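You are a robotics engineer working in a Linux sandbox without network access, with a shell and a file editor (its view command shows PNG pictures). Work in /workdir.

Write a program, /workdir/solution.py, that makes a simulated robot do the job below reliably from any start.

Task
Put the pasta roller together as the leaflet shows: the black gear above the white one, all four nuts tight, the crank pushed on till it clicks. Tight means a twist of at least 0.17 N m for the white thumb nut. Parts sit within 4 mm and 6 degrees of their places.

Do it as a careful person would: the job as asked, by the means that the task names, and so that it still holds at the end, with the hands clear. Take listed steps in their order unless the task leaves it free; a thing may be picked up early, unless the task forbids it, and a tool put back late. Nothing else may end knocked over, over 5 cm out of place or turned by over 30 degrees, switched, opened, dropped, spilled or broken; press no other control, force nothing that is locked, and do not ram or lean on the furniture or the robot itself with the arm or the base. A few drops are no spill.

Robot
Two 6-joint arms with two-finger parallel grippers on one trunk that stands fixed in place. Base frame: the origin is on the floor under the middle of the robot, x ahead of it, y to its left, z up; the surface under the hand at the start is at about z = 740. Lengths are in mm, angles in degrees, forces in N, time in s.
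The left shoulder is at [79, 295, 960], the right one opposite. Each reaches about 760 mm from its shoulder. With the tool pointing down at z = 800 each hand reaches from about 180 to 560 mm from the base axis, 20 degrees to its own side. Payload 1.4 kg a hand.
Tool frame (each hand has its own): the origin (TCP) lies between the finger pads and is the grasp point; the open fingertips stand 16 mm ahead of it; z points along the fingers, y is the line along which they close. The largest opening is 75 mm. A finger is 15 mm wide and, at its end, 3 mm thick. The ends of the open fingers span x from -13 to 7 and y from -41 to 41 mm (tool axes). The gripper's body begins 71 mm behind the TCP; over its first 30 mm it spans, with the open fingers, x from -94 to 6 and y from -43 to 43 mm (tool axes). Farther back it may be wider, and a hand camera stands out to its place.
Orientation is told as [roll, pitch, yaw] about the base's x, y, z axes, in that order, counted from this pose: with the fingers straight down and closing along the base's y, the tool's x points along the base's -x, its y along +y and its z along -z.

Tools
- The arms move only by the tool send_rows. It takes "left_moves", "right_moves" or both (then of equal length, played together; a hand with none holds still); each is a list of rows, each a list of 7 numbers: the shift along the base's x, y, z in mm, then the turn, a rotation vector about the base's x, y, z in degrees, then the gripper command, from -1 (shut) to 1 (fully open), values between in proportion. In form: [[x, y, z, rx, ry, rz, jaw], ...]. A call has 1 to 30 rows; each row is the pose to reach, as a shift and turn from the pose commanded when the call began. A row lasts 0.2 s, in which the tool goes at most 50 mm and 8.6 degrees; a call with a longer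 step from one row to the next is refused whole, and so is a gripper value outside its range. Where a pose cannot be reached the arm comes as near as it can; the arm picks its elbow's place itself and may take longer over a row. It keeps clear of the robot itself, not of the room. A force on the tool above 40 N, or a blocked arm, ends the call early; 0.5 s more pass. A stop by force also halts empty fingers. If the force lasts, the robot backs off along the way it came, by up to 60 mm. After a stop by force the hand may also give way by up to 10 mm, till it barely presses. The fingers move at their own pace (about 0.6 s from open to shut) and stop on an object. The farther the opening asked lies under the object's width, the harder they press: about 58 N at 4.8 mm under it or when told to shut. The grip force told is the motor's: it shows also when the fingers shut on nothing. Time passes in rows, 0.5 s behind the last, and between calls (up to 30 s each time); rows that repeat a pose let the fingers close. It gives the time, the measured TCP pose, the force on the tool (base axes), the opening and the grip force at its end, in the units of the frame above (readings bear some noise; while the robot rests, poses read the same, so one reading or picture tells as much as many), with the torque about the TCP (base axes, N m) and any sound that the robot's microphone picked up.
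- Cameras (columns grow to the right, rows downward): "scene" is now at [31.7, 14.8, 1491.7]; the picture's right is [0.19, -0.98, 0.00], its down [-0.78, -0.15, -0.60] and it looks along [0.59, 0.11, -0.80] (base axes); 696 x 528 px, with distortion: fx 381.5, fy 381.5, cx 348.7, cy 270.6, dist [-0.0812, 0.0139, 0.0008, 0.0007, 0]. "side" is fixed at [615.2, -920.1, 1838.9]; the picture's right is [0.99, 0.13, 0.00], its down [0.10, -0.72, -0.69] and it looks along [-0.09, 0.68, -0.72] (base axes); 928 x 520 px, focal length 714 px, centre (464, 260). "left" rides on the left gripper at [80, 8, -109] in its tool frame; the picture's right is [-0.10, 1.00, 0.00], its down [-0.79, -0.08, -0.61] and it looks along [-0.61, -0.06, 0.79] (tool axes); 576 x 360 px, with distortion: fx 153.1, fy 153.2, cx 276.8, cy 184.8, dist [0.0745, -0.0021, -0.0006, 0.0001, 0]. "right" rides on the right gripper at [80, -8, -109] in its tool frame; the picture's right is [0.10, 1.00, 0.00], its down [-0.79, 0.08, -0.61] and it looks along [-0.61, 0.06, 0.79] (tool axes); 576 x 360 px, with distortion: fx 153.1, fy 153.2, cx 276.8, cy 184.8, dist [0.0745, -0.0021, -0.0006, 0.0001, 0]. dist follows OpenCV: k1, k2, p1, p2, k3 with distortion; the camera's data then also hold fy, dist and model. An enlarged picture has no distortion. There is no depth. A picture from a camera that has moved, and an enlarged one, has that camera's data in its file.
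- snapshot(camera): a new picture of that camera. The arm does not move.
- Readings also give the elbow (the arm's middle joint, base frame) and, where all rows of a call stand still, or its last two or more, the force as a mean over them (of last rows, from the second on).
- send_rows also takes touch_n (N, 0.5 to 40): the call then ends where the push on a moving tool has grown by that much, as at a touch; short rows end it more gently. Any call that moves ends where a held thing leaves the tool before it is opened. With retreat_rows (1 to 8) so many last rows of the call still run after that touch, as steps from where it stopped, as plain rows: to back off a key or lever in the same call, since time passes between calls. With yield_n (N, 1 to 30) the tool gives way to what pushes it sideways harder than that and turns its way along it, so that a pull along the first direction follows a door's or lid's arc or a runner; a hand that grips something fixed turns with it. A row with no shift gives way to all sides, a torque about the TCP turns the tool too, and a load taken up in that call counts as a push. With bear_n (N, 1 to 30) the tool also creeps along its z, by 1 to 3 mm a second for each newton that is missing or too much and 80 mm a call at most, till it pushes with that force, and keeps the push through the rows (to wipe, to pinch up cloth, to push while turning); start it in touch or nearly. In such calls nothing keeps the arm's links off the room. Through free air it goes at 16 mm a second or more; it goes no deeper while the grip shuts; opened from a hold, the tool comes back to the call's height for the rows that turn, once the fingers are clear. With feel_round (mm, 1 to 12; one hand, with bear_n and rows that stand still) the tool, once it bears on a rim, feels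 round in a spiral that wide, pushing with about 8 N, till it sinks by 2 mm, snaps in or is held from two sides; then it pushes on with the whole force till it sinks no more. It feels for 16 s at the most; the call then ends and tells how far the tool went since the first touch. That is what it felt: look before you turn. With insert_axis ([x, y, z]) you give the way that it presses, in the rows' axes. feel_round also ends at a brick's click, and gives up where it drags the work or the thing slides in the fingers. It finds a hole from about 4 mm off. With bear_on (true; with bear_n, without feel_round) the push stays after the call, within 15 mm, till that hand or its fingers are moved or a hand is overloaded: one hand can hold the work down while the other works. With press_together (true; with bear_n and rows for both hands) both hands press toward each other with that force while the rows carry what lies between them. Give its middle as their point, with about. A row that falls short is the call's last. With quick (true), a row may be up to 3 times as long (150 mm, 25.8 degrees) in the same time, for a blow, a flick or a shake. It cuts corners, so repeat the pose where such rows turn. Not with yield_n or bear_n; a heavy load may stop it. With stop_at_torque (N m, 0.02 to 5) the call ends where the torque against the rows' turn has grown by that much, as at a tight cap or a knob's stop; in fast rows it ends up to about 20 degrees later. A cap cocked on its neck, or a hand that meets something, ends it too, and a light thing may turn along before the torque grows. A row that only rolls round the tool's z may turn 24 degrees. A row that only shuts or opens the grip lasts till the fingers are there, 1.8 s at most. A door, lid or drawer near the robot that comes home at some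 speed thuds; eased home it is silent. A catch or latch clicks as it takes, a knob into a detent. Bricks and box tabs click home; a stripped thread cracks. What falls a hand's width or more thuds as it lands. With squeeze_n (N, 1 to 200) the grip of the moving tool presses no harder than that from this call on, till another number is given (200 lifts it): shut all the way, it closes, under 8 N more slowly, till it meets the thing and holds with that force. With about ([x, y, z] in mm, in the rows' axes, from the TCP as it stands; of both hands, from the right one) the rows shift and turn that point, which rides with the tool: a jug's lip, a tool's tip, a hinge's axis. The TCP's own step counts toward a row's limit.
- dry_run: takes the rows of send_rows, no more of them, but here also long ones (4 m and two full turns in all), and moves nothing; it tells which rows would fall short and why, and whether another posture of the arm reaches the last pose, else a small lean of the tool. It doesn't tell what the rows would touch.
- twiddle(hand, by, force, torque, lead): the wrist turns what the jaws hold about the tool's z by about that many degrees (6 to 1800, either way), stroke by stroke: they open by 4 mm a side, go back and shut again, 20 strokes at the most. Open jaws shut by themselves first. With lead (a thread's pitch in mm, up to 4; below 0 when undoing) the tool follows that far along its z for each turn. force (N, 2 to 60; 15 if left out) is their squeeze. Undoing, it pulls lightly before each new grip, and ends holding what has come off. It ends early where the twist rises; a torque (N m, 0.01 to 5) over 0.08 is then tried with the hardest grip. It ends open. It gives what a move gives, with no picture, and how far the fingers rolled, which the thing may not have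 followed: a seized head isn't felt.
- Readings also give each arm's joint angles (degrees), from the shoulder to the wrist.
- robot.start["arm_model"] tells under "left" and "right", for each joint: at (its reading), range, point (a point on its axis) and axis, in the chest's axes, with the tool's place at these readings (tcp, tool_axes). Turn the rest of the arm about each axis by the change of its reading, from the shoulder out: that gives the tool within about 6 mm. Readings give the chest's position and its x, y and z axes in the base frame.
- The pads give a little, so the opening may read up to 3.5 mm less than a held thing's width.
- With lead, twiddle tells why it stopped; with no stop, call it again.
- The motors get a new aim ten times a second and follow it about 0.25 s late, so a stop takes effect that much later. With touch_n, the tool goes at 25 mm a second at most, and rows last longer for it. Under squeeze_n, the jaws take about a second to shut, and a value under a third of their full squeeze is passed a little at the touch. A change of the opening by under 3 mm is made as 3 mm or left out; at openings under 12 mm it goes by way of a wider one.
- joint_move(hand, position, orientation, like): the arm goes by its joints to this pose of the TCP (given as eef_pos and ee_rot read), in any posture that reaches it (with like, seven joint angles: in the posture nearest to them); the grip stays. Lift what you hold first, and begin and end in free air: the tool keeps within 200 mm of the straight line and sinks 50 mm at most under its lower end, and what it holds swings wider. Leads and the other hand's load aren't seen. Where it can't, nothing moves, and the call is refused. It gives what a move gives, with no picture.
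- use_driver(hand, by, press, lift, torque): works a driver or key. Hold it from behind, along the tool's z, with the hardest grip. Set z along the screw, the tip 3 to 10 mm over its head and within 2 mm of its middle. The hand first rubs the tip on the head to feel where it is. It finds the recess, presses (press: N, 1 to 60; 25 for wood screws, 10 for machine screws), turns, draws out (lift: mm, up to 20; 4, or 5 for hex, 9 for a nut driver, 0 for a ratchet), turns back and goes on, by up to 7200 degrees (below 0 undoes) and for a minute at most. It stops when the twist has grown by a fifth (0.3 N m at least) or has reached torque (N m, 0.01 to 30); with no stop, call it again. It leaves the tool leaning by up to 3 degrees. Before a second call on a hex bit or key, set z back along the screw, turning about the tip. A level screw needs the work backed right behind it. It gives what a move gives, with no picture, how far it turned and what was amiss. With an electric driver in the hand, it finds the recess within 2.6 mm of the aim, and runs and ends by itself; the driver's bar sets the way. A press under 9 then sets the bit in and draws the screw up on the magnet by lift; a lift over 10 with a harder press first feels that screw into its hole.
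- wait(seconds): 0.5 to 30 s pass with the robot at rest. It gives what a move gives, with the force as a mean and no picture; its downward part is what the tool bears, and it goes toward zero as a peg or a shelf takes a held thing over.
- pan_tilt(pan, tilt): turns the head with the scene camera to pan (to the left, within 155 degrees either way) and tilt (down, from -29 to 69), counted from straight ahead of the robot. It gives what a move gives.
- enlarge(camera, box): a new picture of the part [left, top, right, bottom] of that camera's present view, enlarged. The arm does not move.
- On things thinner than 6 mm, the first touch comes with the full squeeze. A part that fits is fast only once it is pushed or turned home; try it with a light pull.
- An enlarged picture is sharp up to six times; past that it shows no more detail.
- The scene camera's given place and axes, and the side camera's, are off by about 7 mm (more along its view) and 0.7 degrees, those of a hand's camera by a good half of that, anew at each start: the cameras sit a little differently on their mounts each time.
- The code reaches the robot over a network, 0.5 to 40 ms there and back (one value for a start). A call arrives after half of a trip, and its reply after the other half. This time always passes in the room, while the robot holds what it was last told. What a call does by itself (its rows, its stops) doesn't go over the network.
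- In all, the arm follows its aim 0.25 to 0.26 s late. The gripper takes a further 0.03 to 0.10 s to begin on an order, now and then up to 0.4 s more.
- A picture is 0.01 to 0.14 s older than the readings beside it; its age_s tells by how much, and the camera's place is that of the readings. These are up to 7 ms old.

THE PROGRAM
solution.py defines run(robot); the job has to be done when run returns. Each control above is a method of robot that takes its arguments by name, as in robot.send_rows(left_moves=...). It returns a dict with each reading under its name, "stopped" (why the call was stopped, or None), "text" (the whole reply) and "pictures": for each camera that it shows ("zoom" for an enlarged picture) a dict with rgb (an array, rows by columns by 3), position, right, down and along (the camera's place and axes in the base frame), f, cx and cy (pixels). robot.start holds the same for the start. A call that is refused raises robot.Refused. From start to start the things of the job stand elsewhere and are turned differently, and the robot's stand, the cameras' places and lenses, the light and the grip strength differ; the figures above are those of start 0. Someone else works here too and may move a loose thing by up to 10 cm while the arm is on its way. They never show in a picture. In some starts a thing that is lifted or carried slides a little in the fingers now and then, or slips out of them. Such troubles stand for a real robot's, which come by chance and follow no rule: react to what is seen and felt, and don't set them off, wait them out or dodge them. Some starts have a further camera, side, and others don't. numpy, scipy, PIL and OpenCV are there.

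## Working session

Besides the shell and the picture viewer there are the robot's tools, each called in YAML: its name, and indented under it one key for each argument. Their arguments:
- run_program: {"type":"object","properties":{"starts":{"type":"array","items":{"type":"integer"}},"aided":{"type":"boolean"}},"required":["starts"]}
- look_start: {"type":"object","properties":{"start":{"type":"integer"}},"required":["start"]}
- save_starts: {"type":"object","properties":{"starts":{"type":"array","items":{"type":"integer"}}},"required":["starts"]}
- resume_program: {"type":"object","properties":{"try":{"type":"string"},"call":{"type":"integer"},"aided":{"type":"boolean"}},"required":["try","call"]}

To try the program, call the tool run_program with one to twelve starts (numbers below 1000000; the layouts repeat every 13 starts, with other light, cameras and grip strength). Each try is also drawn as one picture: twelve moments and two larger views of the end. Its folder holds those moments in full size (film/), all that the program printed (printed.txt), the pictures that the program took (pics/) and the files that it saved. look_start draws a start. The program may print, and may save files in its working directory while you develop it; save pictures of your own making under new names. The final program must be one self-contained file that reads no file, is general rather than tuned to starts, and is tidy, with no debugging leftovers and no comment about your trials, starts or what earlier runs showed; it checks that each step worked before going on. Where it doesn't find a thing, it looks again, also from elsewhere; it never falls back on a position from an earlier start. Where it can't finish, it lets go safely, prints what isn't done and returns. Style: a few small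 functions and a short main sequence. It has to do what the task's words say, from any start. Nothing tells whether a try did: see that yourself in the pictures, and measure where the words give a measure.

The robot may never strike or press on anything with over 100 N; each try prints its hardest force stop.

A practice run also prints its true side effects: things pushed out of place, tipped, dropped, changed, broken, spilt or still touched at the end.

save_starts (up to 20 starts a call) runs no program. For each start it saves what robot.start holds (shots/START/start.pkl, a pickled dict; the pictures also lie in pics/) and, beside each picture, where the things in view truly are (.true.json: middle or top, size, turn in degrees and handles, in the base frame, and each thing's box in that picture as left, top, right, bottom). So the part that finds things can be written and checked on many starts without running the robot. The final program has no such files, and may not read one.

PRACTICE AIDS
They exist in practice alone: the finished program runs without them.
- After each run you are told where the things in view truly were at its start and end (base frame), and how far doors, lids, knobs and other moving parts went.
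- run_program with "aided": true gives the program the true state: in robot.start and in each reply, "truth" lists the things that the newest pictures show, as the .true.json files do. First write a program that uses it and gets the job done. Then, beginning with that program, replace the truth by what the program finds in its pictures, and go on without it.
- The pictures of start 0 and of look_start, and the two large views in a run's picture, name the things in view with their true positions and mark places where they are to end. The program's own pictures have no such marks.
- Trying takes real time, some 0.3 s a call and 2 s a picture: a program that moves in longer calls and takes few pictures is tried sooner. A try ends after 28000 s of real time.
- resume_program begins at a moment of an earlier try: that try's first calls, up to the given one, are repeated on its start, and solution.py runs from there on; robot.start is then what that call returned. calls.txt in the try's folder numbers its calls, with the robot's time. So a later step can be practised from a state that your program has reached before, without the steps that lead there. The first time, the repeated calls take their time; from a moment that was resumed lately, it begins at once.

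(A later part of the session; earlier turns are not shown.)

run_program:
  starts: [200,201,202,203,204,205,206,207,208,209,210,211]

```text
start 200: the program ran to its end; ended at 1820 s after 902 calls; force stops 0; side effects: none; picture: runs/028_start200/film.png
truly, at the start (base frame, mm): red roller frame middle [538.0, 92.0, 808.0], turned -77.0 degrees; white-geared roller middle [440.0, 430.0, 770.0], turned -2.0 degrees; feed table middle [588.0, 478.0, 785.0], turned -92.0 degrees; bridge plate middle [582.0, 343.0, 753.0], turned -2.0 degrees; black-geared roller middle [510.0, 417.0, 770.0], turned -2.0 degrees; feed table middle [676.0, 474.0, 785.0], turned -92.0 degrees; bridge plate middle [662.0, 340.0, 753.0], turned -2.0 degrees; brass bearing block middle [438.0, -90.0, 765.0], turned -88.0 degrees; brass bearing block middle [440.0, -156.0, 765.0], turned -88.0 degrees; brass bearing block middle [442.0, -222.0, 765.0], turned -88.0 degrees; brass bearing block middle [443.0, -288.0, 765.0], turned -88.0 degrees; flour tray middle [599.0, -125.0, 758.0], turned -88.0 degrees; white thumb nut middle [505.0, -88.0, 756.0], turned 92.0 degrees; white thumb nut middle [507.0, -154.0, 756.0], turned 92.0 degrees; white thumb nut middle [509.0, -220.0, 756.0], turned 92.0 degrees; white thumb nut middle [510.0, -286.0, 756.0], turned 92.0 degrees
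truly, at the end (base frame, mm): red roller frame middle [338.0, 80.0, 808.0], turned -94.0 degrees; white-geared roller middle [339.0, 85.0, 812.0], turned -4.0 degrees; feed table middle [399.0, 75.0, 789.0], turned 86.0 degrees; bridge plate middle [344.0, 160.0, 859.0], turned 86.0 degrees; black-geared roller middle [338.0, 79.0, 846.0], turned 176.0 degrees; feed table middle [279.0, 85.0, 789.0], turned 86.0 degrees; bridge plate middle [333.0, 1.0, 859.0], turned 86.0 degrees; brass bearing block middle [344.0, 160.0, 802.0], turned -94.0 degrees; brass bearing block middle [333.0, 0.0, 802.0], turned -93.0 degrees; brass bearing block middle [344.0, 160.0, 836.0], turned -94.0 degrees; brass bearing block middle [333.0, 0.0, 836.0], turned -94.0 degrees; flour tray middle [338.0, 81.0, 762.0], turned 86.0 degrees; white thumb nut middle [369.0, 158.0, 872.0], turned 55.0 degrees; white thumb nut middle [319.0, 161.0, 872.0], turned 51.0 degrees; white thumb nut middle [358.0, -2.0, 872.0], turned -55.0 degrees; white thumb nut middle [308.0, 2.0, 872.0], turned -82.0 degrees

start 201: the program ran to its end; ended at 1406 s after 728 calls; force stops 0; side effects: none; picture: runs/028_start201/film.png
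truly, at the start (base frame, mm): red roller frame middle [544.0, 92.0, 808.0], turned -102.0 degrees; white-geared roller middle [422.0, 403.0, 770.0], turned 2.0 degrees; feed table middle [567.0, 462.0, 785.0], turned -88.0 degrees; bridge plate middle [571.0, 327.0, 753.0], turned 2.0 degrees; black-geared roller middle [493.0, 396.0, 770.0], turned 2.0 degrees; feed table middle [655.0, 464.0, 785.0], turned -88.0 degrees; bridge plate middle [651.0, 329.0, 753.0], turned 2.0 degrees; brass bearing block middle [435.0, -91.0, 765.0], turned -90.0 degrees; brass bearing block middle [435.0, -157.0, 765.0], turned -90.0 degrees; brass bearing block middle [435.0, -223.0, 765.0], turned -90.0 degrees; brass bearing block middle [435.0, -289.0, 765.0], turned -90.0 degrees; flour tray middle [595.0, -130.0, 758.0], turned -90.0 degrees; white thumb nut middle [502.0, -91.0, 756.0], turned 90.0 degrees; white thumb nut middle [502.0, -157.0, 756.0], turned 90.0 degrees; white thumb nut middle [502.0, -223.0, 756.0], turned 90.0 degrees; white thumb nut middle [502.0, -289.0, 756.0], turned 90.0 degrees
truly, at the end (base frame, mm): red roller frame middle [344.0, 80.0, 808.0], turned -86.0 degrees; white-geared roller middle [343.0, 88.0, 812.0], turned 4.0 degrees; feed table middle [403.0, 85.0, 789.0], turned -86.0 degrees; bridge plate middle [339.0, 161.0, 859.0], turned 94.0 degrees; black-geared roller middle [345.0, 79.0, 846.0], turned -176.0 degrees; feed table middle [284.0, 76.0, 789.0], turned 94.0 degrees; bridge plate middle [350.0, 1.0, 859.0], turned 94.0 degrees; brass bearing block middle [350.0, 0.0, 836.0], turned -86.0 degrees; brass bearing block middle [338.0, 161.0, 836.0], turned 94.0 degrees; brass bearing block middle [350.0, 0.0, 802.0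], turned -86.0 degrees; brass bearing block middle [338.0, 161.0, 802.0], turned -86.0 degrees; flour tray middle [343.0, 81.0, 762.0], turned -86.0 degrees; white thumb nut middle [325.0, -1.0, 872.0], turned -87.0 degrees; white thumb nut middle [375.0, 3.0, 872.0], turned 118.0 degrees; white thumb nut middle [313.0, 158.0, 872.0], turned 160.0 degrees; white thumb nut middle [363.0, 162.0, 872.0], turned 156.0 degrees

start 202: the program ran to its end; ended at 1033 s after 484 calls; force stops 0; side effects: none; picture: runs/028_start202/film.png
truly, at the start (base frame, mm): red roller frame middle [556.0, 130.0, 808.0], turned -86.0 degrees; white-geared roller middle [429.0, 400.0, 770.0], turned 6.0 degrees; feed table middle [568.0, 471.0, 785.0], turned -84.0 degrees; bridge plate middle [582.0, 337.0, 753.0], turned 6.0 degrees; black-geared roller middle [499.0, 399.0, 770.0], turned 6.0 degrees; feed table middle [655.0, 480.0, 785.0], turned -84.0 degrees; bridge plate middle [662.0, 345.0, 753.0], turned 6.0 degrees; brass bearing block middle [426.0, -97.0, 765.0], turned -88.0 degrees; brass bearing block middle [428.0, -163.0, 765.0], turned -88.0 degrees; brass bearing block middle [431.0, -229.0, 765.0], turned -88.0 degrees; brass bearing block middle [433.0, -295.0, 765.0], turned -88.0 degrees; flour tray middle [587.0, -130.0, 758.0], turned -88.0 degrees; white thumb nut middle [493.0, -94.0, 756.0], turned 92.0 degrees; white thumb nut middle [495.0, -160.0, 756.0], turned 92.0 degrees; white thumb nut middle [498.0, -226.0, 756.0], turned 92.0 degrees; white thumb nut middle [500.0, -292.0, 756.0], turned 92.0 degrees
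truly, at the end (base frame, mm): red roller frame middle [335.0, 75.0, 808.0], turned -92.0 degrees; white-geared roller middle [334.0, 82.0, 812.0], turned -2.0 degrees; feed table middle [395.0, 73.0, 789.0], turned 88.0 degrees; bridge plate middle [338.0, 156.0, 859.0], turned 88.0 degrees; black-geared roller middle [334.0, 74.0, 846.0], turned -2.0 degrees; feed table middle [274.0, 78.0, 789.0], turned 88.0 degrees; bridge plate middle [331.0, -4.0, 859.0], turned 88.0 degrees; brass bearing block middle [337.0, 156.0, 802.0], turned -92.0 degrees; brass bearing block middle [331.0, -5.0, 802.0], turned -92.0 degrees; brass bearing block middle [337.0, 155.0, 836.0], turned 88.0 degrees; brass bearing block middle [331.0, -5.0, 836.0], turned -92.0 degrees; flour tray middle [334.0, 76.0, 762.0], turned 88.0 degrees; white thumb nut middle [570.0, -120.0, 756.0], turned 98.0 degrees; white thumb nut middle [295.0, -102.0, 748.0], turned 2.0 degrees; white thumb nut middle [297.0, -101.0, 764.0], turned -3.0 degrees; white thumb nut middle [500.0, -292.0, 756.0], turned 92.0 degrees
Not finished: the fingers missed the nut. Still to fit: nut, nut, nut, nut, crank.

start 203: the program ran to its end; ended at 1338 s after 686 calls; force stops 0; side effects: none; picture: runs/028_start203/film.png
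truly, at the start (base frame, mm): red roller frame middle [501.0, 121.0, 808.0], turned -123.0 degrees; white-geared roller middle [434.0, 436.0, 770.0], turned 0.0 degrees; feed table middle [580.0, 490.0, 785.0], turned -90.0 degrees; bridge plate middle [580.0, 355.0, 753.0], turned 0.0 degrees; black-geared roller middle [504.0, 426.0, 770.0], turned 0.0 degrees; feed table middle [668.0, 490.0, 785.0], turned -90.0 degrees; bridge plate middle [660.0, 355.0, 753.0], turned 0.0 degrees; brass bearing block middle [436.0, -91.0, 765.0], turned -90.0 degrees; brass bearing block middle [437.0, -157.0, 765.0], turned -90.0 degrees; brass bearing block middle [437.0, -223.0, 765.0], turned -90.0 degrees; brass bearing block middle [438.0, -289.0, 765.0], turned -90.0 degrees; flour tray middle [597.0, -130.0, 758.0], turned -90.0 degrees; white thumb nut middle [503.0, -91.0, 756.0], turned 90.0 degrees; white thumb nut middle [504.0, -157.0, 756.0], turned 90.0 degrees; white thumb nut middle [504.0, -223.0, 756.0], turned 90.0 degrees; white thumb nut middle [505.0, -289.0, 756.0], turned 90.0 degrees
truly, at the end (base frame, mm): red roller frame middle [340.0, 91.0, 808.0], turned -90.0 degrees; white-geared roller middle [339.0, 98.0, 812.0], turned 0.0 degrees; feed table middle [400.0, 91.0, 789.0], turned 90.0 degrees; bridge plate middle [340.0, 172.0, 859.0], turned 91.0 degrees; black-geared roller middle [340.0, 90.0, 846.0], turned -180.0 degrees; feed table middle [279.0, 91.0, 789.0], turned 90.0 degrees; bridge plate middle [340.0, 11.0, 859.0], turned 92.0 degrees; brass bearing block middle [339.0, 171.0, 802.0], turned -90.0 degrees; brass bearing block middle [340.0, 11.0, 802.0], turned -90.0 degrees; brass bearing block middle [339.0, 171.0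, 836.0], turned -90.0 degrees; brass bearing block middle [340.0, 10.0, 836.0], turned -90.0 degrees; flour tray middle [339.0, 92.0, 762.0], turned 90.0 degrees; white thumb nut middle [364.0, 171.0, 872.0], turned -137.0 degrees; white thumb nut middle [314.0, 171.0, 872.0], turned 71.0 degrees; white thumb nut middle [365.0, 11.0, 872.0], turned -64.0 degrees; white thumb nut middle [315.0, 11.0, 872.0], turned -95.0 degrees

start 204: the program ran to its end; ended at 1413 s after 729 calls; force stops 0; side effects: none; picture: runs/028_start204/film.png
truly, at the start (base frame, mm): red roller frame middle [529.0, 146.0, 808.0], turned -109.0 degrees; white-geared roller middle [430.0, 432.0, 770.0], turned 0.0 degrees; feed table middle [575.0, 487.0, 785.0], turned -90.0 degrees; bridge plate middle [576.0, 352.0, 753.0], turned 0.0 degrees; black-geared roller middle [500.0, 423.0, 770.0], turned 0.0 degrees; feed table middle [663.0, 488.0, 785.0], turned -90.0 degrees; bridge plate middle [656.0, 353.0, 753.0], turned 0.0 degrees; brass bearing block middle [425.0, -83.0, 765.0], turned -90.0 degrees; brass bearing block middle [425.0, -149.0, 765.0], turned -90.0 degrees; brass bearing block middle [424.0, -215.0, 765.0], turned -90.0 degrees; brass bearing block middle [424.0, -281.0, 765.0], turned -90.0 degrees; flour tray middle [585.0, -123.0, 758.0], turned -90.0 degrees; white thumb nut middle [492.0, -84.0, 756.0], turned 90.0 degrees; white thumb nut middle [492.0, -150.0, 756.0], turned 90.0 degrees; white thumb nut middle [491.0, -216.0, 756.0], turned 90.0 degrees; white thumb nut middle [491.0, -282.0, 756.0], turned 90.0 degrees
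truly, at the end (base frame, mm): red roller frame middle [339.0, 87.0, 808.0], turned -86.0 degrees; white-geared roller middle [338.0, 94.0, 812.0], turned 4.0 degrees; feed table middle [399.0, 93.0, 789.0], turned 95.0 degrees; bridge plate middle [334.0, 168.0, 859.0], turned -85.0 degrees; black-geared roller middle [339.0, 86.0, 846.0], turned -175.0 degrees; feed table middle [280.0, 82.0, 789.0], turned 94.0 degrees; bridge plate middle [346.0, 8.0, 859.0], turned 95.0 degrees; brass bearing block middle [346.0, 7.0, 836.0], turned -85.0 degrees; brass bearing block middle [333.0, 168.0, 836.0], turned -85.0 degrees; brass bearing block middle [345.0, 7.0, 802.0], turned -86.0 degrees; brass bearing block middle [333.0, 168.0, 802.0], turned -86.0 degrees; flour tray middle [339.0, 88.0, 762.0], turned 94.0 degrees; white thumb nut middle [321.0, 6.0, 872.0], turned -97.0 degrees; white thumb nut middle [371.0, 10.0, 872.0], turned 125.0 degrees; white thumb nut middle [308.0, 165.0, 872.0], turned -90.0 degrees; white thumb nut middle [358.0, 169.0, 872.0], turned 149.0 degrees

start 205: the program ran to its end; ended at 1435 s after 746 calls; force stops 0; side effects: none; picture: runs/028_start205/film.png
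truly, at the start (base frame, mm): red roller frame middle [567.0, 153.0, 808.0], turned -94.0 degrees; white-geared roller middle [422.0, 421.0, 770.0], turned 3.0 degrees; feed table middle [565.0, 483.0, 785.0], turned -87.0 degrees; bridge plate middle [572.0, 348.0, 753.0], turned 3.0 degrees; black-geared roller middle [492.0, 416.0, 770.0], turned 3.0 degrees; feed table middle [653.0, 488.0, 785.0], turned -87.0 degrees; bridge plate middle [652.0, 352.0, 753.0], turned 3.0 degrees; brass bearing block middle [441.0, -68.0, 765.0], turned -96.0 degrees; brass bearing block middle [434.0, -134.0, 765.0], turned -96.0 degrees; brass bearing block middle [426.0, -199.0, 765.0], turned -96.0 degrees; brass bearing block middle [419.0, -265.0, 765.0], turned -96.0 degrees; flour tray middle [596.0, -124.0, 758.0], turned -96.0 degrees; white thumb nut middle [507.0, -75.0, 756.0], turned 84.0 degrees; white thumb nut middle [500.0, -141.0, 756.0], turned 84.0 degrees; white thumb nut middle [493.0, -207.0, 756.0], turned 84.0 degrees; white thumb nut middle [486.0, -272.0, 756.0], turned 84.0 degrees
truly, at the end (base frame, mm): red roller frame middle [334.0, 85.0, 808.0], turned -92.0 degrees; white-geared roller middle [333.0, 91.0, 812.0], turned -2.0 degrees; feed table middle [394.0, 82.0, 789.0], turned 88.0 degrees; bridge plate middle [336.0, 165.0, 859.0], turned 88.0 degrees; black-geared roller middle [333.0, 84.0, 846.0], turned 178.0 degrees; feed table middle [274.0, 87.0, 789.0], turned 88.0 degrees; bridge plate middle [332.0, 5.0, 859.0], turned 88.0 degrees; brass bearing block middle [331.0, 4.0, 836.0], turned -92.0 degrees; brass bearing block middle [336.0, 165.0, 836.0], turned -92.0 degrees; brass bearing block middle [331.0, 4.0, 802.0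], turned -92.0 degrees; brass bearing block middle [336.0, 165.0, 802.0], turned -92.0 degrees; flour tray middle [333.0, 85.0, 762.0], turned 88.0 degrees; white thumb nut middle [306.0, 6.0, 872.0], turned 178.0 degrees; white thumb nut middle [356.0, 4.0, 872.0], turned -74.0 degrees; white thumb nut middle [311.0, 165.0, 872.0], turned 178.0 degrees; white thumb nut middle [361.0, 164.0, 872.0], turned -78.0 degrees

start 206: the program ran to its end; ended at 1362 s after 715 calls; force stops 0; side effects: none; picture: runs/028_start206/film.png
truly, at the start (base frame, mm): red roller frame middle [519.0, 156.0, 808.0], turned -90.0 degrees; white-geared roller middle [429.0, 435.0, 770.0], turned -1.0 degrees; feed table middle [575.0, 488.0, 785.0], turned -91.0 degrees; bridge plate middle [574.0, 353.0, 753.0], turned -1.0 degrees; black-geared roller middle [499.0, 425.0, 770.0], turned -1.0 degrees; feed table middle [663.0, 487.0, 785.0], turned -91.0 degrees; bridge plate middle [654.0, 352.0, 753.0], turned -1.0 degrees; brass bearing block middle [438.0, -87.0, 765.0], turned -89.0 degrees; brass bearing block middle [439.0, -153.0, 765.0], turned -89.0 degrees; brass bearing block middle [441.0, -219.0, 765.0], turned -89.0 degrees; brass bearing block middle [442.0, -285.0, 765.0], turned -89.0 degrees; flour tray middle [598.0, -122.0, 758.0], turned -89.0 degrees; white thumb nut middle [504.0, -85.0, 756.0], turned 91.0 degrees; white thumb nut middle [506.0, -151.0, 756.0], turned 91.0 degrees; white thumb nut middle [508.0, -217.0, 756.0], turned 91.0 degrees; white thumb nut middle [509.0, -283.0, 756.0], turned 91.0 degrees
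truly, at the end (base frame, mm): red roller frame middle [334.0, 71.0, 808.0], turned -91.0 degrees; white-geared roller middle [333.0, 77.0, 812.0], turned -1.0 degrees; feed table middle [393.0, 70.0, 789.0], turned 89.0 degrees; bridge plate middle [334.0, 152.0, 859.0], turned 89.0 degrees; black-geared roller middle [334.0, 70.0, 846.0], turned 179.0 degrees; feed table middle [273.0, 73.0, 789.0], turned 89.0 degrees; bridge plate middle [333.0, -8.0, 859.0], turned 89.0 degrees; brass bearing block middle [334.0, 152.0, 802.0], turned 89.0 degrees; brass bearing block middle [332.0, -9.0, 802.0], turned -91.0 degrees; brass bearing block middle [334.0, 152.0, 836.0], turned 89.0 degrees; brass bearing block middle [333.0, -9.0, 836.0], turned -90.0 degrees; flour tray middle [333.0, 72.0, 762.0], turned -91.0 degrees; white thumb nut middle [359.0, 151.0, 872.0], turned 28.0 degrees; white thumb nut middle [309.0, 152.0, 872.0], turned 81.0 degrees; white thumb nut middle [358.0, -9.0, 872.0], turned 55.0 degrees; white thumb nut middle [308.0, -8.0, 872.0], turned -87.0 degrees

start 207: the program ran to its end; ended at 1282 s after 712 calls; force stops 0; side effects: none; picture: runs/028_start207/film.png
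truly, at the start (base frame, mm): red roller frame middle [542.0, 127.0, 808.0], turned -124.0 degrees; white-geared roller middle [451.0, 431.0, 770.0], turned 1.0 degrees; feed table middle [596.0, 487.0, 785.0], turned -89.0 degrees; bridge plate middle [597.0, 352.0, 753.0], turned 1.0 degrees; black-geared roller middle [521.0, 422.0, 770.0], turned 1.0 degrees; feed table middle [684.0, 488.0, 785.0], turned -89.0 degrees; bridge plate middle [677.0, 353.0, 753.0], turned 1.0 degrees; brass bearing block middle [448.0, -82.0, 765.0], turned -91.0 degrees; brass bearing block middle [447.0, -148.0, 765.0], turned -91.0 degrees; brass bearing block middle [446.0, -214.0, 765.0], turned -91.0 degrees; brass bearing block middle [445.0, -280.0, 765.0], turned -91.0 degrees; flour tray middle [608.0, -123.0, 758.0], turned -91.0 degrees; white thumb nut middle [515.0, -83.0, 756.0], turned 89.0 degrees; white thumb nut middle [514.0, -149.0, 756.0], turned 89.0 degrees; white thumb nut middle [513.0, -215.0, 756.0], turned 89.0 degrees; white thumb nut middle [512.0, -281.0, 756.0], turned 89.0 degrees
truly, at the end (base frame, mm): red roller frame middle [333.0, 98.0, 808.0], turned -88.0 degrees; white-geared roller middle [332.0, 105.0, 812.0], turned -178.0 degrees; feed table middle [393.0, 100.0, 789.0], turned 92.0 degrees; bridge plate middle [331.0, 178.0, 859.0], turned 90.0 degrees; black-geared roller middle [332.0, 95.0, 846.0], turned 2.0 degrees; feed table middle [273.0, 96.0, 789.0], turned 92.0 degrees; bridge plate middle [336.0, 18.0, 859.0], turned -90.0 degrees; brass bearing block middle [335.0, 18.0, 836.0], turned -88.0 degrees; brass bearing block middle [330.0, 179.0, 836.0], turned -88.0 degrees; brass bearing block middle [335.0, 18.0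, 802.0], turned -88.0 degrees; brass bearing block middle [330.0, 178.0, 802.0], turned -88.0 degrees; flour tray middle [332.0, 99.0, 762.0], turned -88.0 degrees; white thumb nut middle [515.0, -83.0, 756.0], turned 89.0 degrees; white thumb nut middle [514.0, -149.0, 756.0], turned 89.0 degrees; white thumb nut middle [513.0, -215.0, 756.0], turned 89.0 degrees; white thumb nut middle [355.0, 179.0, 872.0], turned -12.0 degrees
Not finished: the fingers missed the nut. Still to fit: nut, nut, nut, nut, crank.

start 208: the program ran to its end; ended at 601 s after 283 calls; force stops 0; side effects: none; picture: runs/028_start208/film.png
truly, at the start (base frame, mm): red roller frame middle [521.0, 111.0, 808.0], turned -108.0 degrees; white-geared roller middle [437.0, 423.0, 770.0], turned 2.0 degrees; feed table middle [581.0, 483.0, 785.0], turned -88.0 degrees; bridge plate middle [586.0, 348.0, 753.0], turned 2.0 degrees; black-geared roller middle [508.0, 416.0, 770.0], turned 2.0 degrees; feed table middle [669.0, 486.0, 785.0], turned -88.0 degrees; bridge plate middle [666.0, 351.0, 753.0], turned 2.0 degrees; brass bearing block middle [449.0, -86.0, 765.0], turned -92.0 degrees; brass bearing block middle [447.0, -152.0, 765.0], turned -92.0 degrees; brass bearing block middle [445.0, -218.0, 765.0], turned -92.0 degrees; brass bearing block middle [443.0, -284.0, 765.0], turned -92.0 degrees; flour tray middle [608.0, -130.0, 758.0], turned -92.0 degrees; white thumb nut middle [516.0, -88.0, 756.0], turned 88.0 degrees; white thumb nut middle [514.0, -154.0, 756.0], turned 88.0 degrees; white thumb nut middle [512.0, -220.0, 756.0], turned 88.0 degrees; white thumb nut middle [510.0, -286.0, 756.0], turned 88.0 degrees
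truly, at the end (base frame, mm): red roller frame middle [346.0, 83.0, 808.0], turned -92.0 degrees; white-geared roller middle [437.0, 423.0, 770.0], turned 2.0 degrees; feed table middle [581.0, 483.0, 785.0], turned -88.0 degrees; bridge plate middle [586.0, 348.0, 753.0], turned 2.0 degrees; black-geared roller middle [508.0, 416.0, 770.0], turned 2.0 degrees; feed table middle [669.0, 486.0, 785.0], turned -88.0 degrees; bridge plate middle [666.0, 351.0, 753.0], turned 2.0 degrees; brass bearing block middle [449.0, -86.0, 765.0], turned -92.0 degrees; brass bearing block middle [447.0, -152.0, 765.0], turned -92.0 degrees; brass bearing block middle [445.0, -218.0, 765.0], turned -92.0 degrees; brass bearing block middle [443.0, -284.0, 765.0], turned -92.0 degrees; flour tray middle [196.0, -128.0, 750.0], turned 30.0 degrees; white thumb nut middle [516.0, -88.0, 756.0], turned 88.0 degrees; white thumb nut middle [514.0, -154.0, 756.0], turned 88.0 degrees; white thumb nut middle [512.0, -220.0, 756.0], turned 88.0 degrees; white thumb nut middle [510.0, -286.0, 756.0], turned 88.0 degrees
Not finished: the tray does not show where it was. Still to fit: tray, feed table, feed table, block, block, white roller, block, block, black roller, bridge, bridge, nut, nut, nut, nut, crank.

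start 209: the program ran to its end; ended at 1330 s after 700 calls; force stops 0; side effects: none; picture: runs/028_start209/film.png
truly, at the start (base frame, mm): red roller frame middle [535.0, 151.0, 808.0], turned -74.0 degrees; white-geared roller middle [434.0, 436.0, 770.0], turned 0.0 degrees; feed table middle [580.0, 490.0, 785.0], turned -90.0 degrees; bridge plate middle [580.0, 355.0, 753.0], turned 0.0 degrees; black-geared roller middle [504.0, 426.0, 770.0], turned 0.0 degrees; feed table middle [668.0, 490.0, 785.0], turned -90.0 degrees; bridge plate middle [660.0, 355.0, 753.0], turned 0.0 degrees; brass bearing block middle [427.0, -78.0, 765.0], turned -86.0 degrees; brass bearing block middle [431.0, -144.0, 765.0], turned -86.0 degrees; brass bearing block middle [435.0, -210.0, 765.0], turned -86.0 degrees; brass bearing block middle [439.0, -276.0, 765.0], turned -86.0 degrees; flour tray middle [589.0, -107.0, 758.0], turned -86.0 degrees; white thumb nut middle [494.0, -74.0, 756.0], turned 94.0 degrees; white thumb nut middle [498.0, -140.0, 756.0], turned 94.0 degrees; white thumb nut middle [502.0, -206.0, 756.0], turned 94.0 degrees; white thumb nut middle [506.0, -271.0, 756.0], turned 94.0 degrees
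truly, at the end (base frame, mm): red roller frame middle [333.0, 87.0, 808.0], turned -90.0 degrees; white-geared roller middle [332.0, 94.0, 812.0], turned 0.0 degrees; feed table middle [393.0, 87.0, 789.0], turned 90.0 degrees; bridge plate middle [334.0, 167.0, 859.0], turned 90.0 degrees; black-geared roller middle [333.0, 86.0, 846.0], turned 180.0 degrees; feed table middle [273.0, 86.0, 789.0], turned 90.0 degrees; bridge plate middle [332.0, 7.0, 859.0], turned 89.0 degrees; brass bearing block middle [333.0, 167.0, 802.0], turned -90.0 degrees; brass bearing block middle [332.0, 6.0, 802.0], turned -90.0 degrees; brass bearing block middle [333.0, 167.0, 836.0], turned -90.0 degrees; brass bearing block middle [333.0, 6.0, 836.0], turned -90.0 degrees; flour tray middle [332.0, 87.0, 762.0], turned 90.0 degrees; white thumb nut middle [358.0, 166.0, 872.0], turned -121.0 degrees; white thumb nut middle [308.0, 167.0, 872.0], turned -119.0 degrees; white thumb nut middle [357.0, 6.0, 872.0], turned -63.0 degrees; white thumb nut middle [307.0, 7.0, 872.0], turned -83.0 degrees

start 210: the program ran to its end; ended at 1793 s after 873 calls; force stops 0; side effects: none; picture: runs/028_start210/film.png
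truly, at the start (base frame, mm): red roller frame middle [535.0, 105.0, 808.0], turned -68.0 degrees; white-geared roller middle [425.0, 419.0, 770.0], turned -2.0 degrees; feed table middle [573.0, 469.0, 785.0], turned -92.0 degrees; bridge plate middle [568.0, 334.0, 753.0], turned -2.0 degrees; black-geared roller middle [495.0, 408.0, 770.0], turned -2.0 degrees; feed table middle [661.0, 465.0, 785.0], turned -92.0 degrees; bridge plate middle [648.0, 331.0, 753.0], turned -2.0 degrees; brass bearing block middle [435.0, -91.0, 765.0], turned -90.0 degrees; brass bearing block middle [435.0, -157.0, 765.0], turned -90.0 degrees; brass bearing block middle [435.0, -223.0, 765.0], turned -90.0 degrees; brass bearing block middle [435.0, -289.0, 765.0], turned -90.0 degrees; flour tray middle [595.0, -130.0, 758.0], turned -90.0 degrees; white thumb nut middle [502.0, -91.0, 756.0], turned 90.0 degrees; white thumb nut middle [502.0, -157.0, 756.0], turned 90.0 degrees; white thumb nut middle [502.0, -223.0, 756.0], turned 90.0 degrees; white thumb nut middle [502.0, -289.0, 756.0], turned 90.0 degrees
truly, at the end (base frame, mm): red roller frame middle [341.0, 83.0, 808.0], turned -92.0 degrees; white-geared roller middle [340.0, 88.0, 812.0], turned -2.0 degrees; feed table middle [400.0, 80.0, 789.0], turned -92.0 degrees; bridge plate middle [344.0, 162.0, 859.0], turned 88.0 degrees; black-geared roller middle [339.0, 77.0, 846.0], turned -2.0 degrees; feed table middle [280.0, 84.0, 789.0], turned 88.0 degrees; bridge plate middle [337.0, 3.0, 859.0], turned -92.0 degrees; brass bearing block middle [344.0, 163.0, 802.0], turned -92.0 degrees; brass bearing block middle [337.0, 2.0, 802.0], turned -92.0 degrees; brass bearing block middle [343.0, 162.0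, 836.0], turned 88.0 degrees; brass bearing block middle [337.0, 2.0, 836.0], turned -92.0 degrees; flour tray middle [340.0, 83.0, 762.0], turned -92.0 degrees; white thumb nut middle [369.0, 162.0, 872.0], turned 173.0 degrees; white thumb nut middle [319.0, 164.0, 878.0], turned -135.0 degrees; white thumb nut middle [291.0, -87.0, 748.0], turned -31.0 degrees; white thumb nut middle [502.0, -291.0, 756.0], turned 90.0 degrees
Not finished: the nut does not show where it was. Still to fit: nut, nut, nut, crank.

start 211: the program ran to its end; ended at 1397 s after 726 calls; force stops 0; side effects: none; picture: runs/028_start211/film.png
truly, at the start (base frame, mm): red roller frame middle [562.0, 82.0, 808.0], turned -90.0 degrees; white-geared roller middle [432.0, 403.0, 770.0], turned -6.0 degrees; feed table middle [582.0, 442.0, 785.0], turned -96.0 degrees; bridge plate middle [569.0, 308.0, 753.0], turned -6.0 degrees; black-geared roller middle [500.0, 386.0, 770.0], turned -6.0 degrees; feed table middle [670.0, 433.0, 785.0], turned -96.0 degrees; bridge plate middle [648.0, 300.0, 753.0], turned -6.0 degrees; brass bearing block middle [444.0, -71.0, 765.0], turned -90.0 degrees; brass bearing block middle [443.0, -137.0, 765.0], turned -90.0 degrees; brass bearing block middle [443.0, -203.0, 765.0], turned -90.0 degrees; brass bearing block middle [442.0, -269.0, 765.0], turned -90.0 degrees; flour tray middle [603.0, -111.0, 758.0], turned -90.0 degrees; white thumb nut middle [511.0, -72.0, 756.0], turned 90.0 degrees; white thumb nut middle [510.0, -138.0, 756.0], turned 90.0 degrees; white thumb nut middle [510.0, -204.0, 756.0], turned 90.0 degrees; white thumb nut middle [509.0, -270.0, 756.0], turned 90.0 degrees
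truly, at the end (base frame, mm): red roller frame middle [332.0, 86.0, 808.0], turned -86.0 degrees; white-geared roller middle [331.0, 89.0, 812.0], turned 4.0 degrees; feed table middle [391.0, 90.0, 789.0], turned 94.0 degrees; bridge plate middle [326.0, 167.0, 859.0], turned 94.0 degrees; black-geared roller middle [332.0, 85.0, 846.0], turned -176.0 degrees; feed table middle [272.0, 81.0, 789.0], turned 94.0 degrees; bridge plate middle [337.0, 7.0, 859.0], turned 94.0 degrees; brass bearing block middle [338.0, 6.0, 836.0], turned -86.0 degrees; brass bearing block middle [326.0, 167.0, 836.0], turned -86.0 degrees; brass bearing block middle [337.0, 6.0, 802.0], turned -86.0 degrees; brass bearing block middle [326.0, 166.0, 802.0], turned -86.0 degrees; flour tray middle [331.0, 87.0, 762.0], turned 94.0 degrees; white thumb nut middle [312.0, 5.0, 872.0], turned -125.0 degrees; white thumb nut middle [362.0, 8.0, 872.0], turned -69.0 degrees; white thumb nut middle [301.0, 164.0, 872.0], turned -23.0 degrees; white thumb nut middle [351.0, 168.0, 872.0], turned -129.0 degrees
```

```bash
cd /workdir; cat cs.py; for s in 202 207 208 210; do ls runs/028_start$s/pics | grep -c zoom.png; ls runs/028_start$s/pics | grep zoom.png | sed 's/_zoom.png//' | sort -n | tail -1; done; ls runs/028_start202/pics | head -30 | tr '\n' ' '
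```

```text
"""python cs.py RUN START from to [cols] [h=hand only]: contact sheet of the zooms in pics/"""
import sys,glob,cv2,json,numpy as np
run,st,a,b=map(int,sys.argv[1:5]); cols=int(sys.argv[5]) if len(sys.argv)>5 else 5
W=1700//cols; H=W*5//8; T=[]
for f in sorted(glob.glob('runs/%03d_start%d/pics/*_zoom.png'%(run,st)),key=lambda f:int(f.split('/')[-1].split('_')[0])):
    k=int(f.split('/')[-1].split('_')[0])
    if a<=k<=b:
        j=json.load(open(f[:-3]+'json'))
        if 'h' in sys.argv[6:] and j['position'][2]>1400: continue
        im=cv2.resize(cv2.imread(f),(W,H),interpolation=cv2.INTER_AREA)
        cv2.putText(im,'%d %s'%(k,[int(v) for v in j['position']]),(2,12),0,.45,(0,255,0),1); T.append(im)
T+=[T[0]*0]*(-len(T)%cols)
cv2.imwrite('pics/m.png',np.vstack([np.hstack(T[i:i+cols]) for i in range(0,len(T),cols)])); print(len(T))
118
521
150
755
166
312
185
927
000_left.json 000_left.png 000_right.json 000_right.png 000_scene.json 000_scene.png 000_side.json 000_side.png 004_zoom.json 004_zoom.png 009_zoom.json 009_zoom.png 011_scene.json 011_scene.png 012_zoom.json 012_zoom.png 013_zoom.json 013_zoom.png 015_zoom.json 015_zoom.png 016_zoom.json 016_zoom.png 020_zoom.json 020_zoom.png 024_zoom.json 024_zoom.png 028_zoom.json 028_zoom.png 033_zoom.json 033_zoom.png 
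```

```bash
cd /workdir && python cs.py 28 202 395 530 6 h; cp pics/m.png pics/m202.png; python cs.py 28 207 395 760 6 h; cp pics/m.png pics/m207.png; python cs.py 28 208 70 320 7 h; cp pics/m.png pics/m208.png; python cs.py 28 210 520 930 6 h; cp pics/m.png pics/m210.png
```

```text
12
30
14
42
```

View /workdir/pics/m202.png

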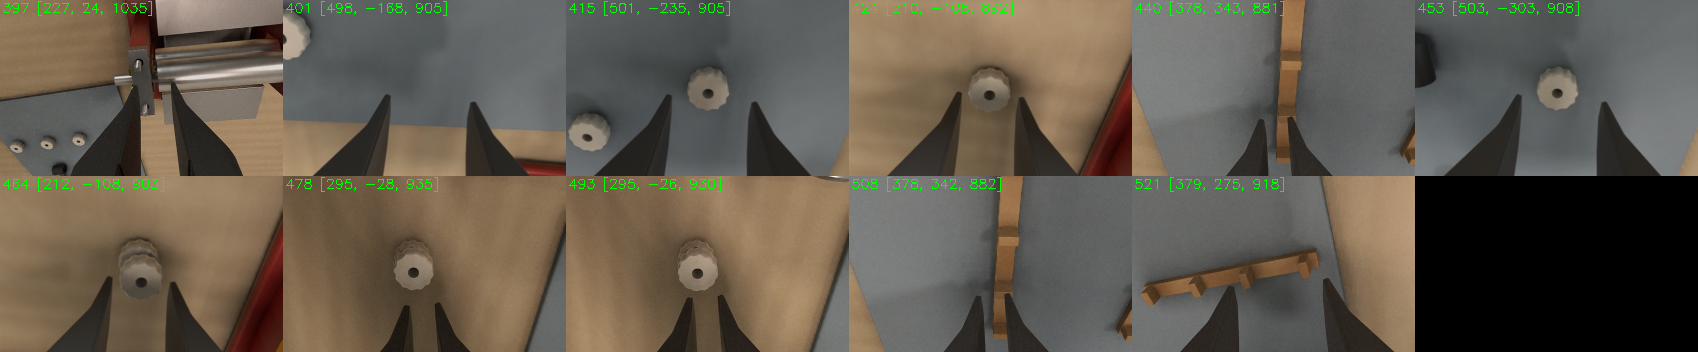

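View /workdir/pics/m207.png

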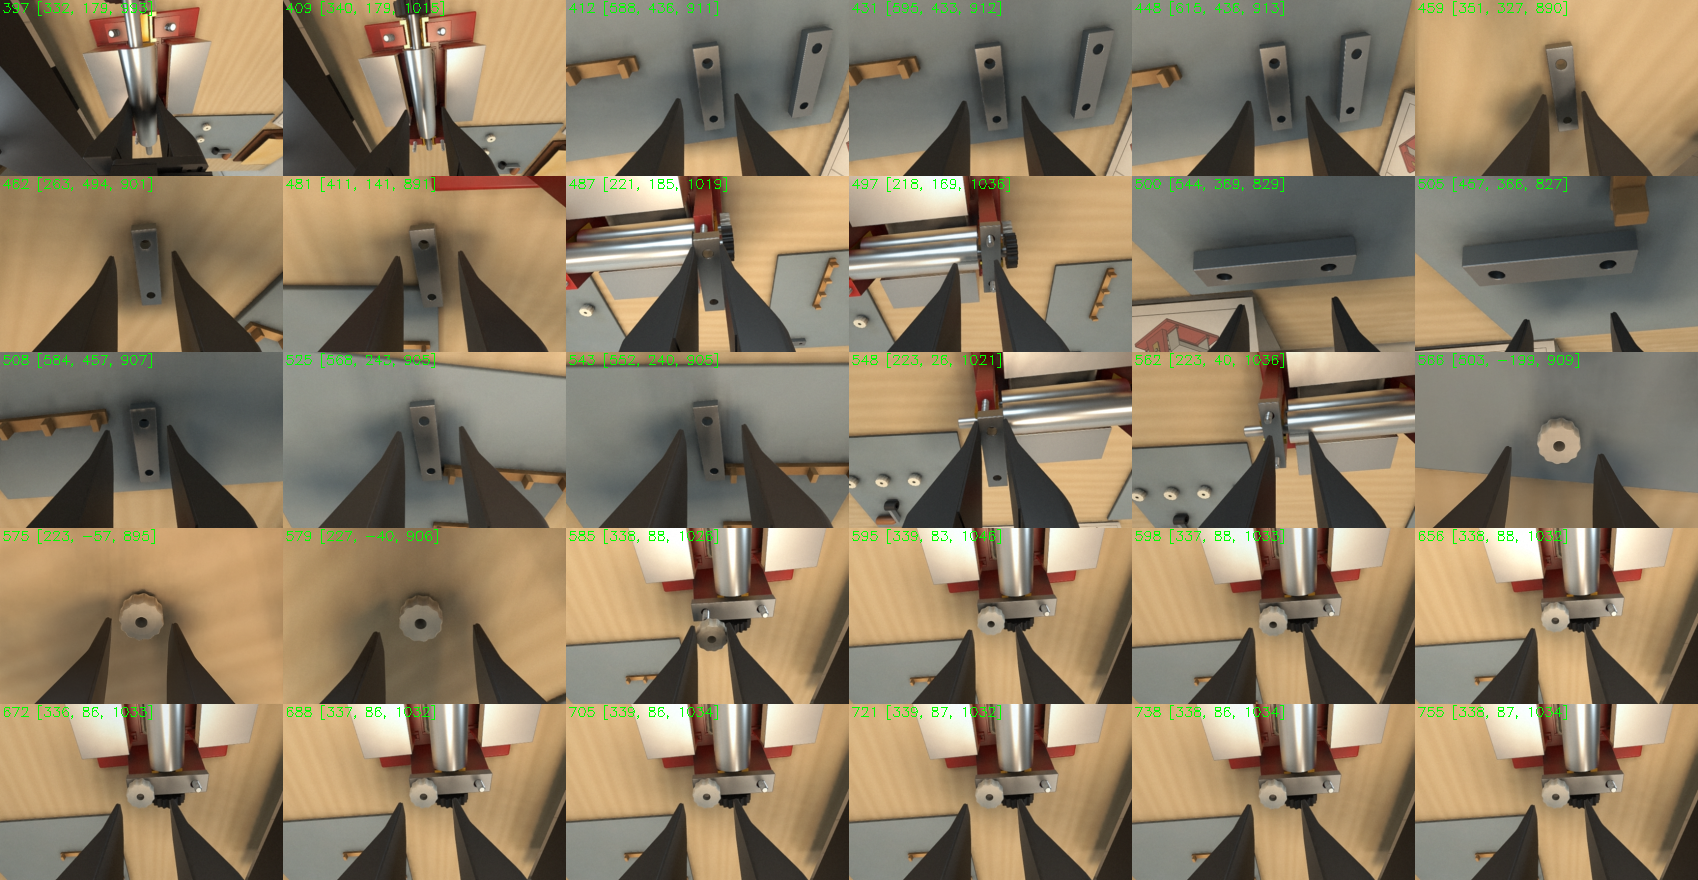

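View /workdir/pics/m208.png

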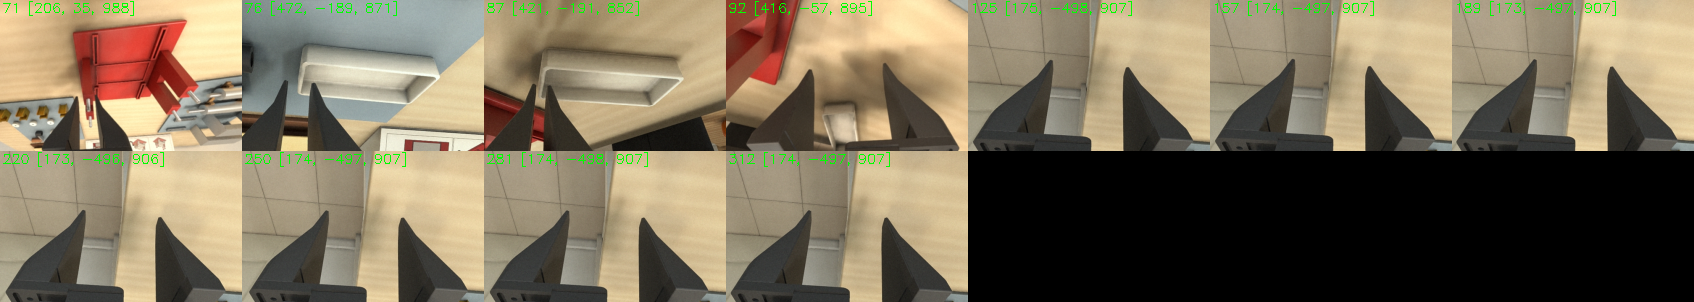

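View /workdir/pics/m210.png

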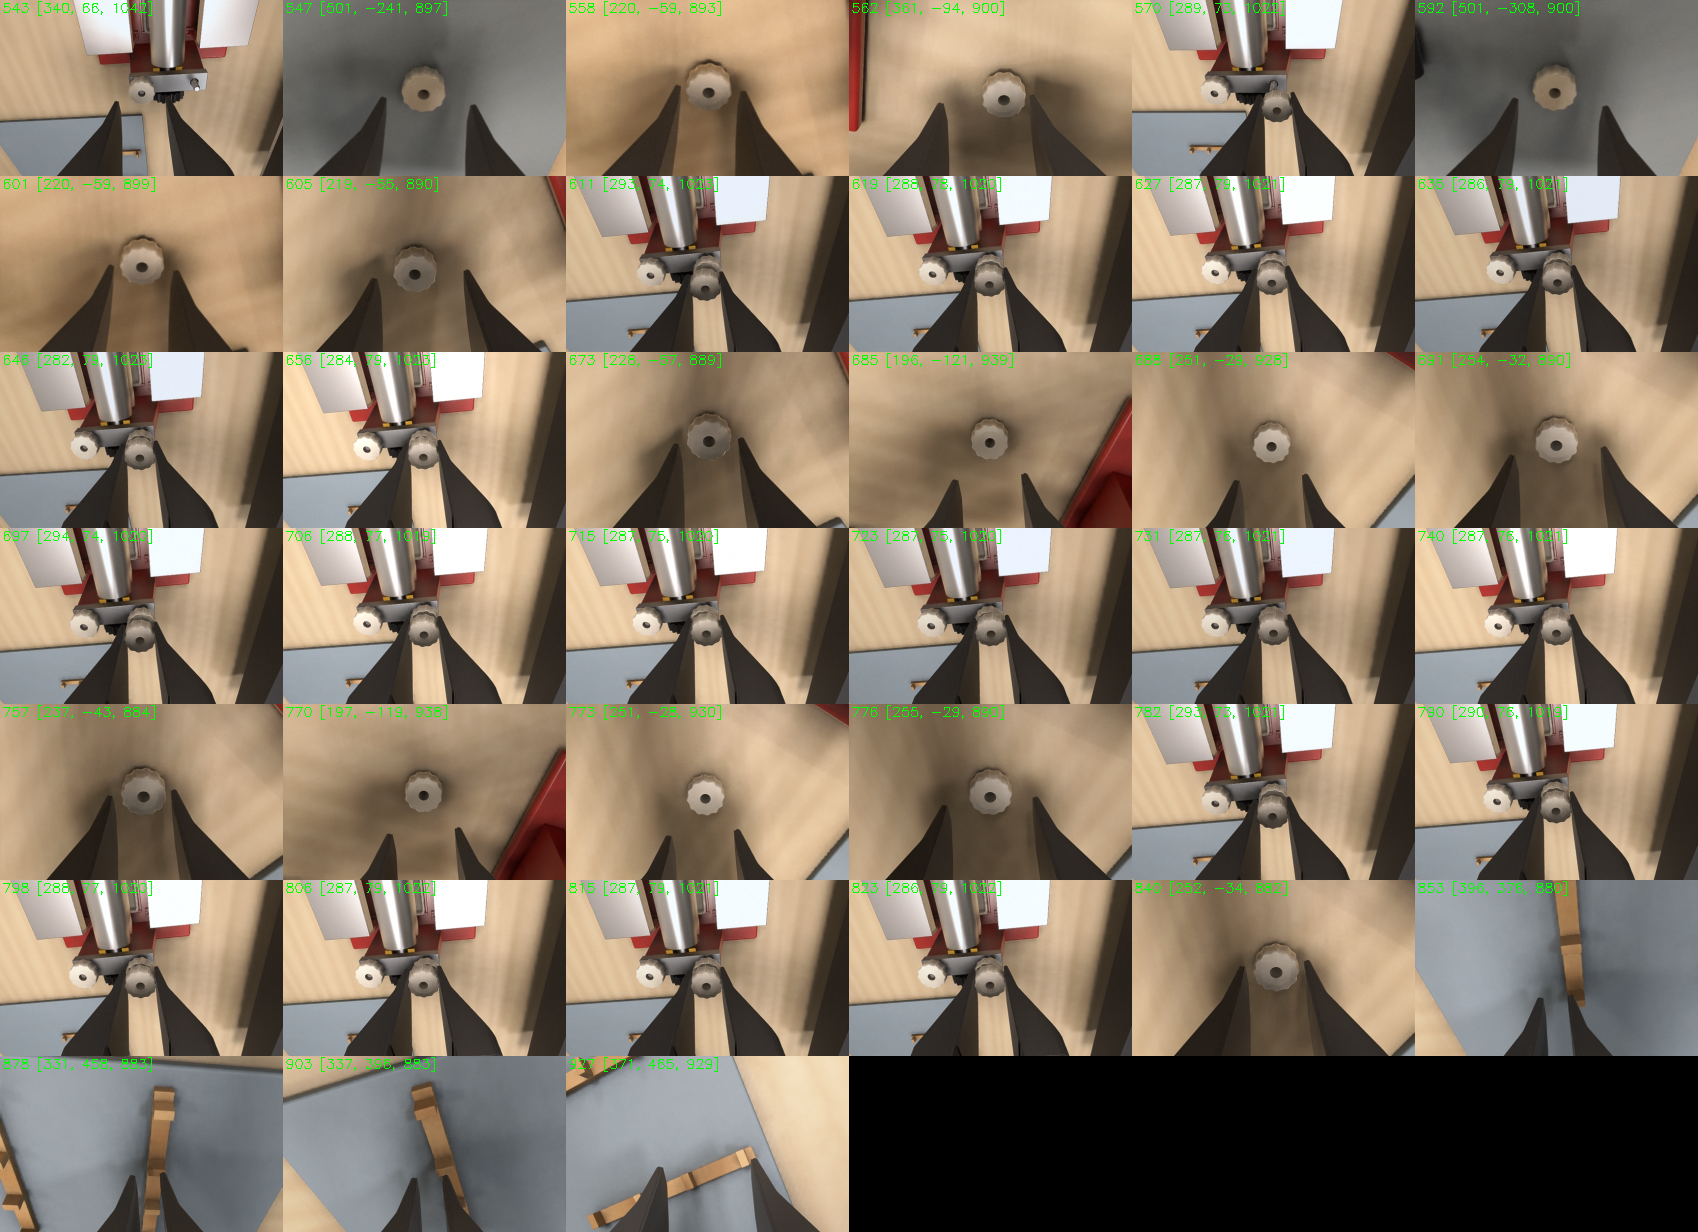

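```bash
cd /workdir && cat runs/028_start207/pics/004_zoom.json; ls runs/028_start207; sed -n '1,12p;650,662p' runs/028_start207/calls.txt
```

```text
{"position": [153.4, 402.3, 1117.7], "right": [-0.6358, 0.7717, 0.0133], "down": [0.6193, 0.4998, 0.6055], "along": [0.4606, 0.3932, -0.7957], "f": 410.2, "cx": 281.3, "cy": 142.5, "age_s": 0.108}calls.txt
film
film.png
pics
printed.txt
solution.py
1 0.8 s joint_move
2 3.5 s send_rows
3 4.5 s wait
4 4.5 s enlarge
5 5.4 s joint_move
6 7.9 s send_rows
7 8.9 s wait
8 8.9 s enlarge
9 10.2 s pan_tilt
10 10.2 s snapshot
11 10.2 s enlarge
12 15.5 s enlarge
650 1196.5 s enlarge
651 1201.3 s send_rows
652 1202.4 s wait
653 1202.4 s enlarge
654 1204.8 s send_rows
655 1205.5 s send_rows
656 1207.0 s send_rows
657 1208.0 s wait
658 1208.7 s joint_move
659 1209.7 s send_rows
660 1214.1 s send_rows
661 1215.1 s wait
662 1215.8 s joint_move
```

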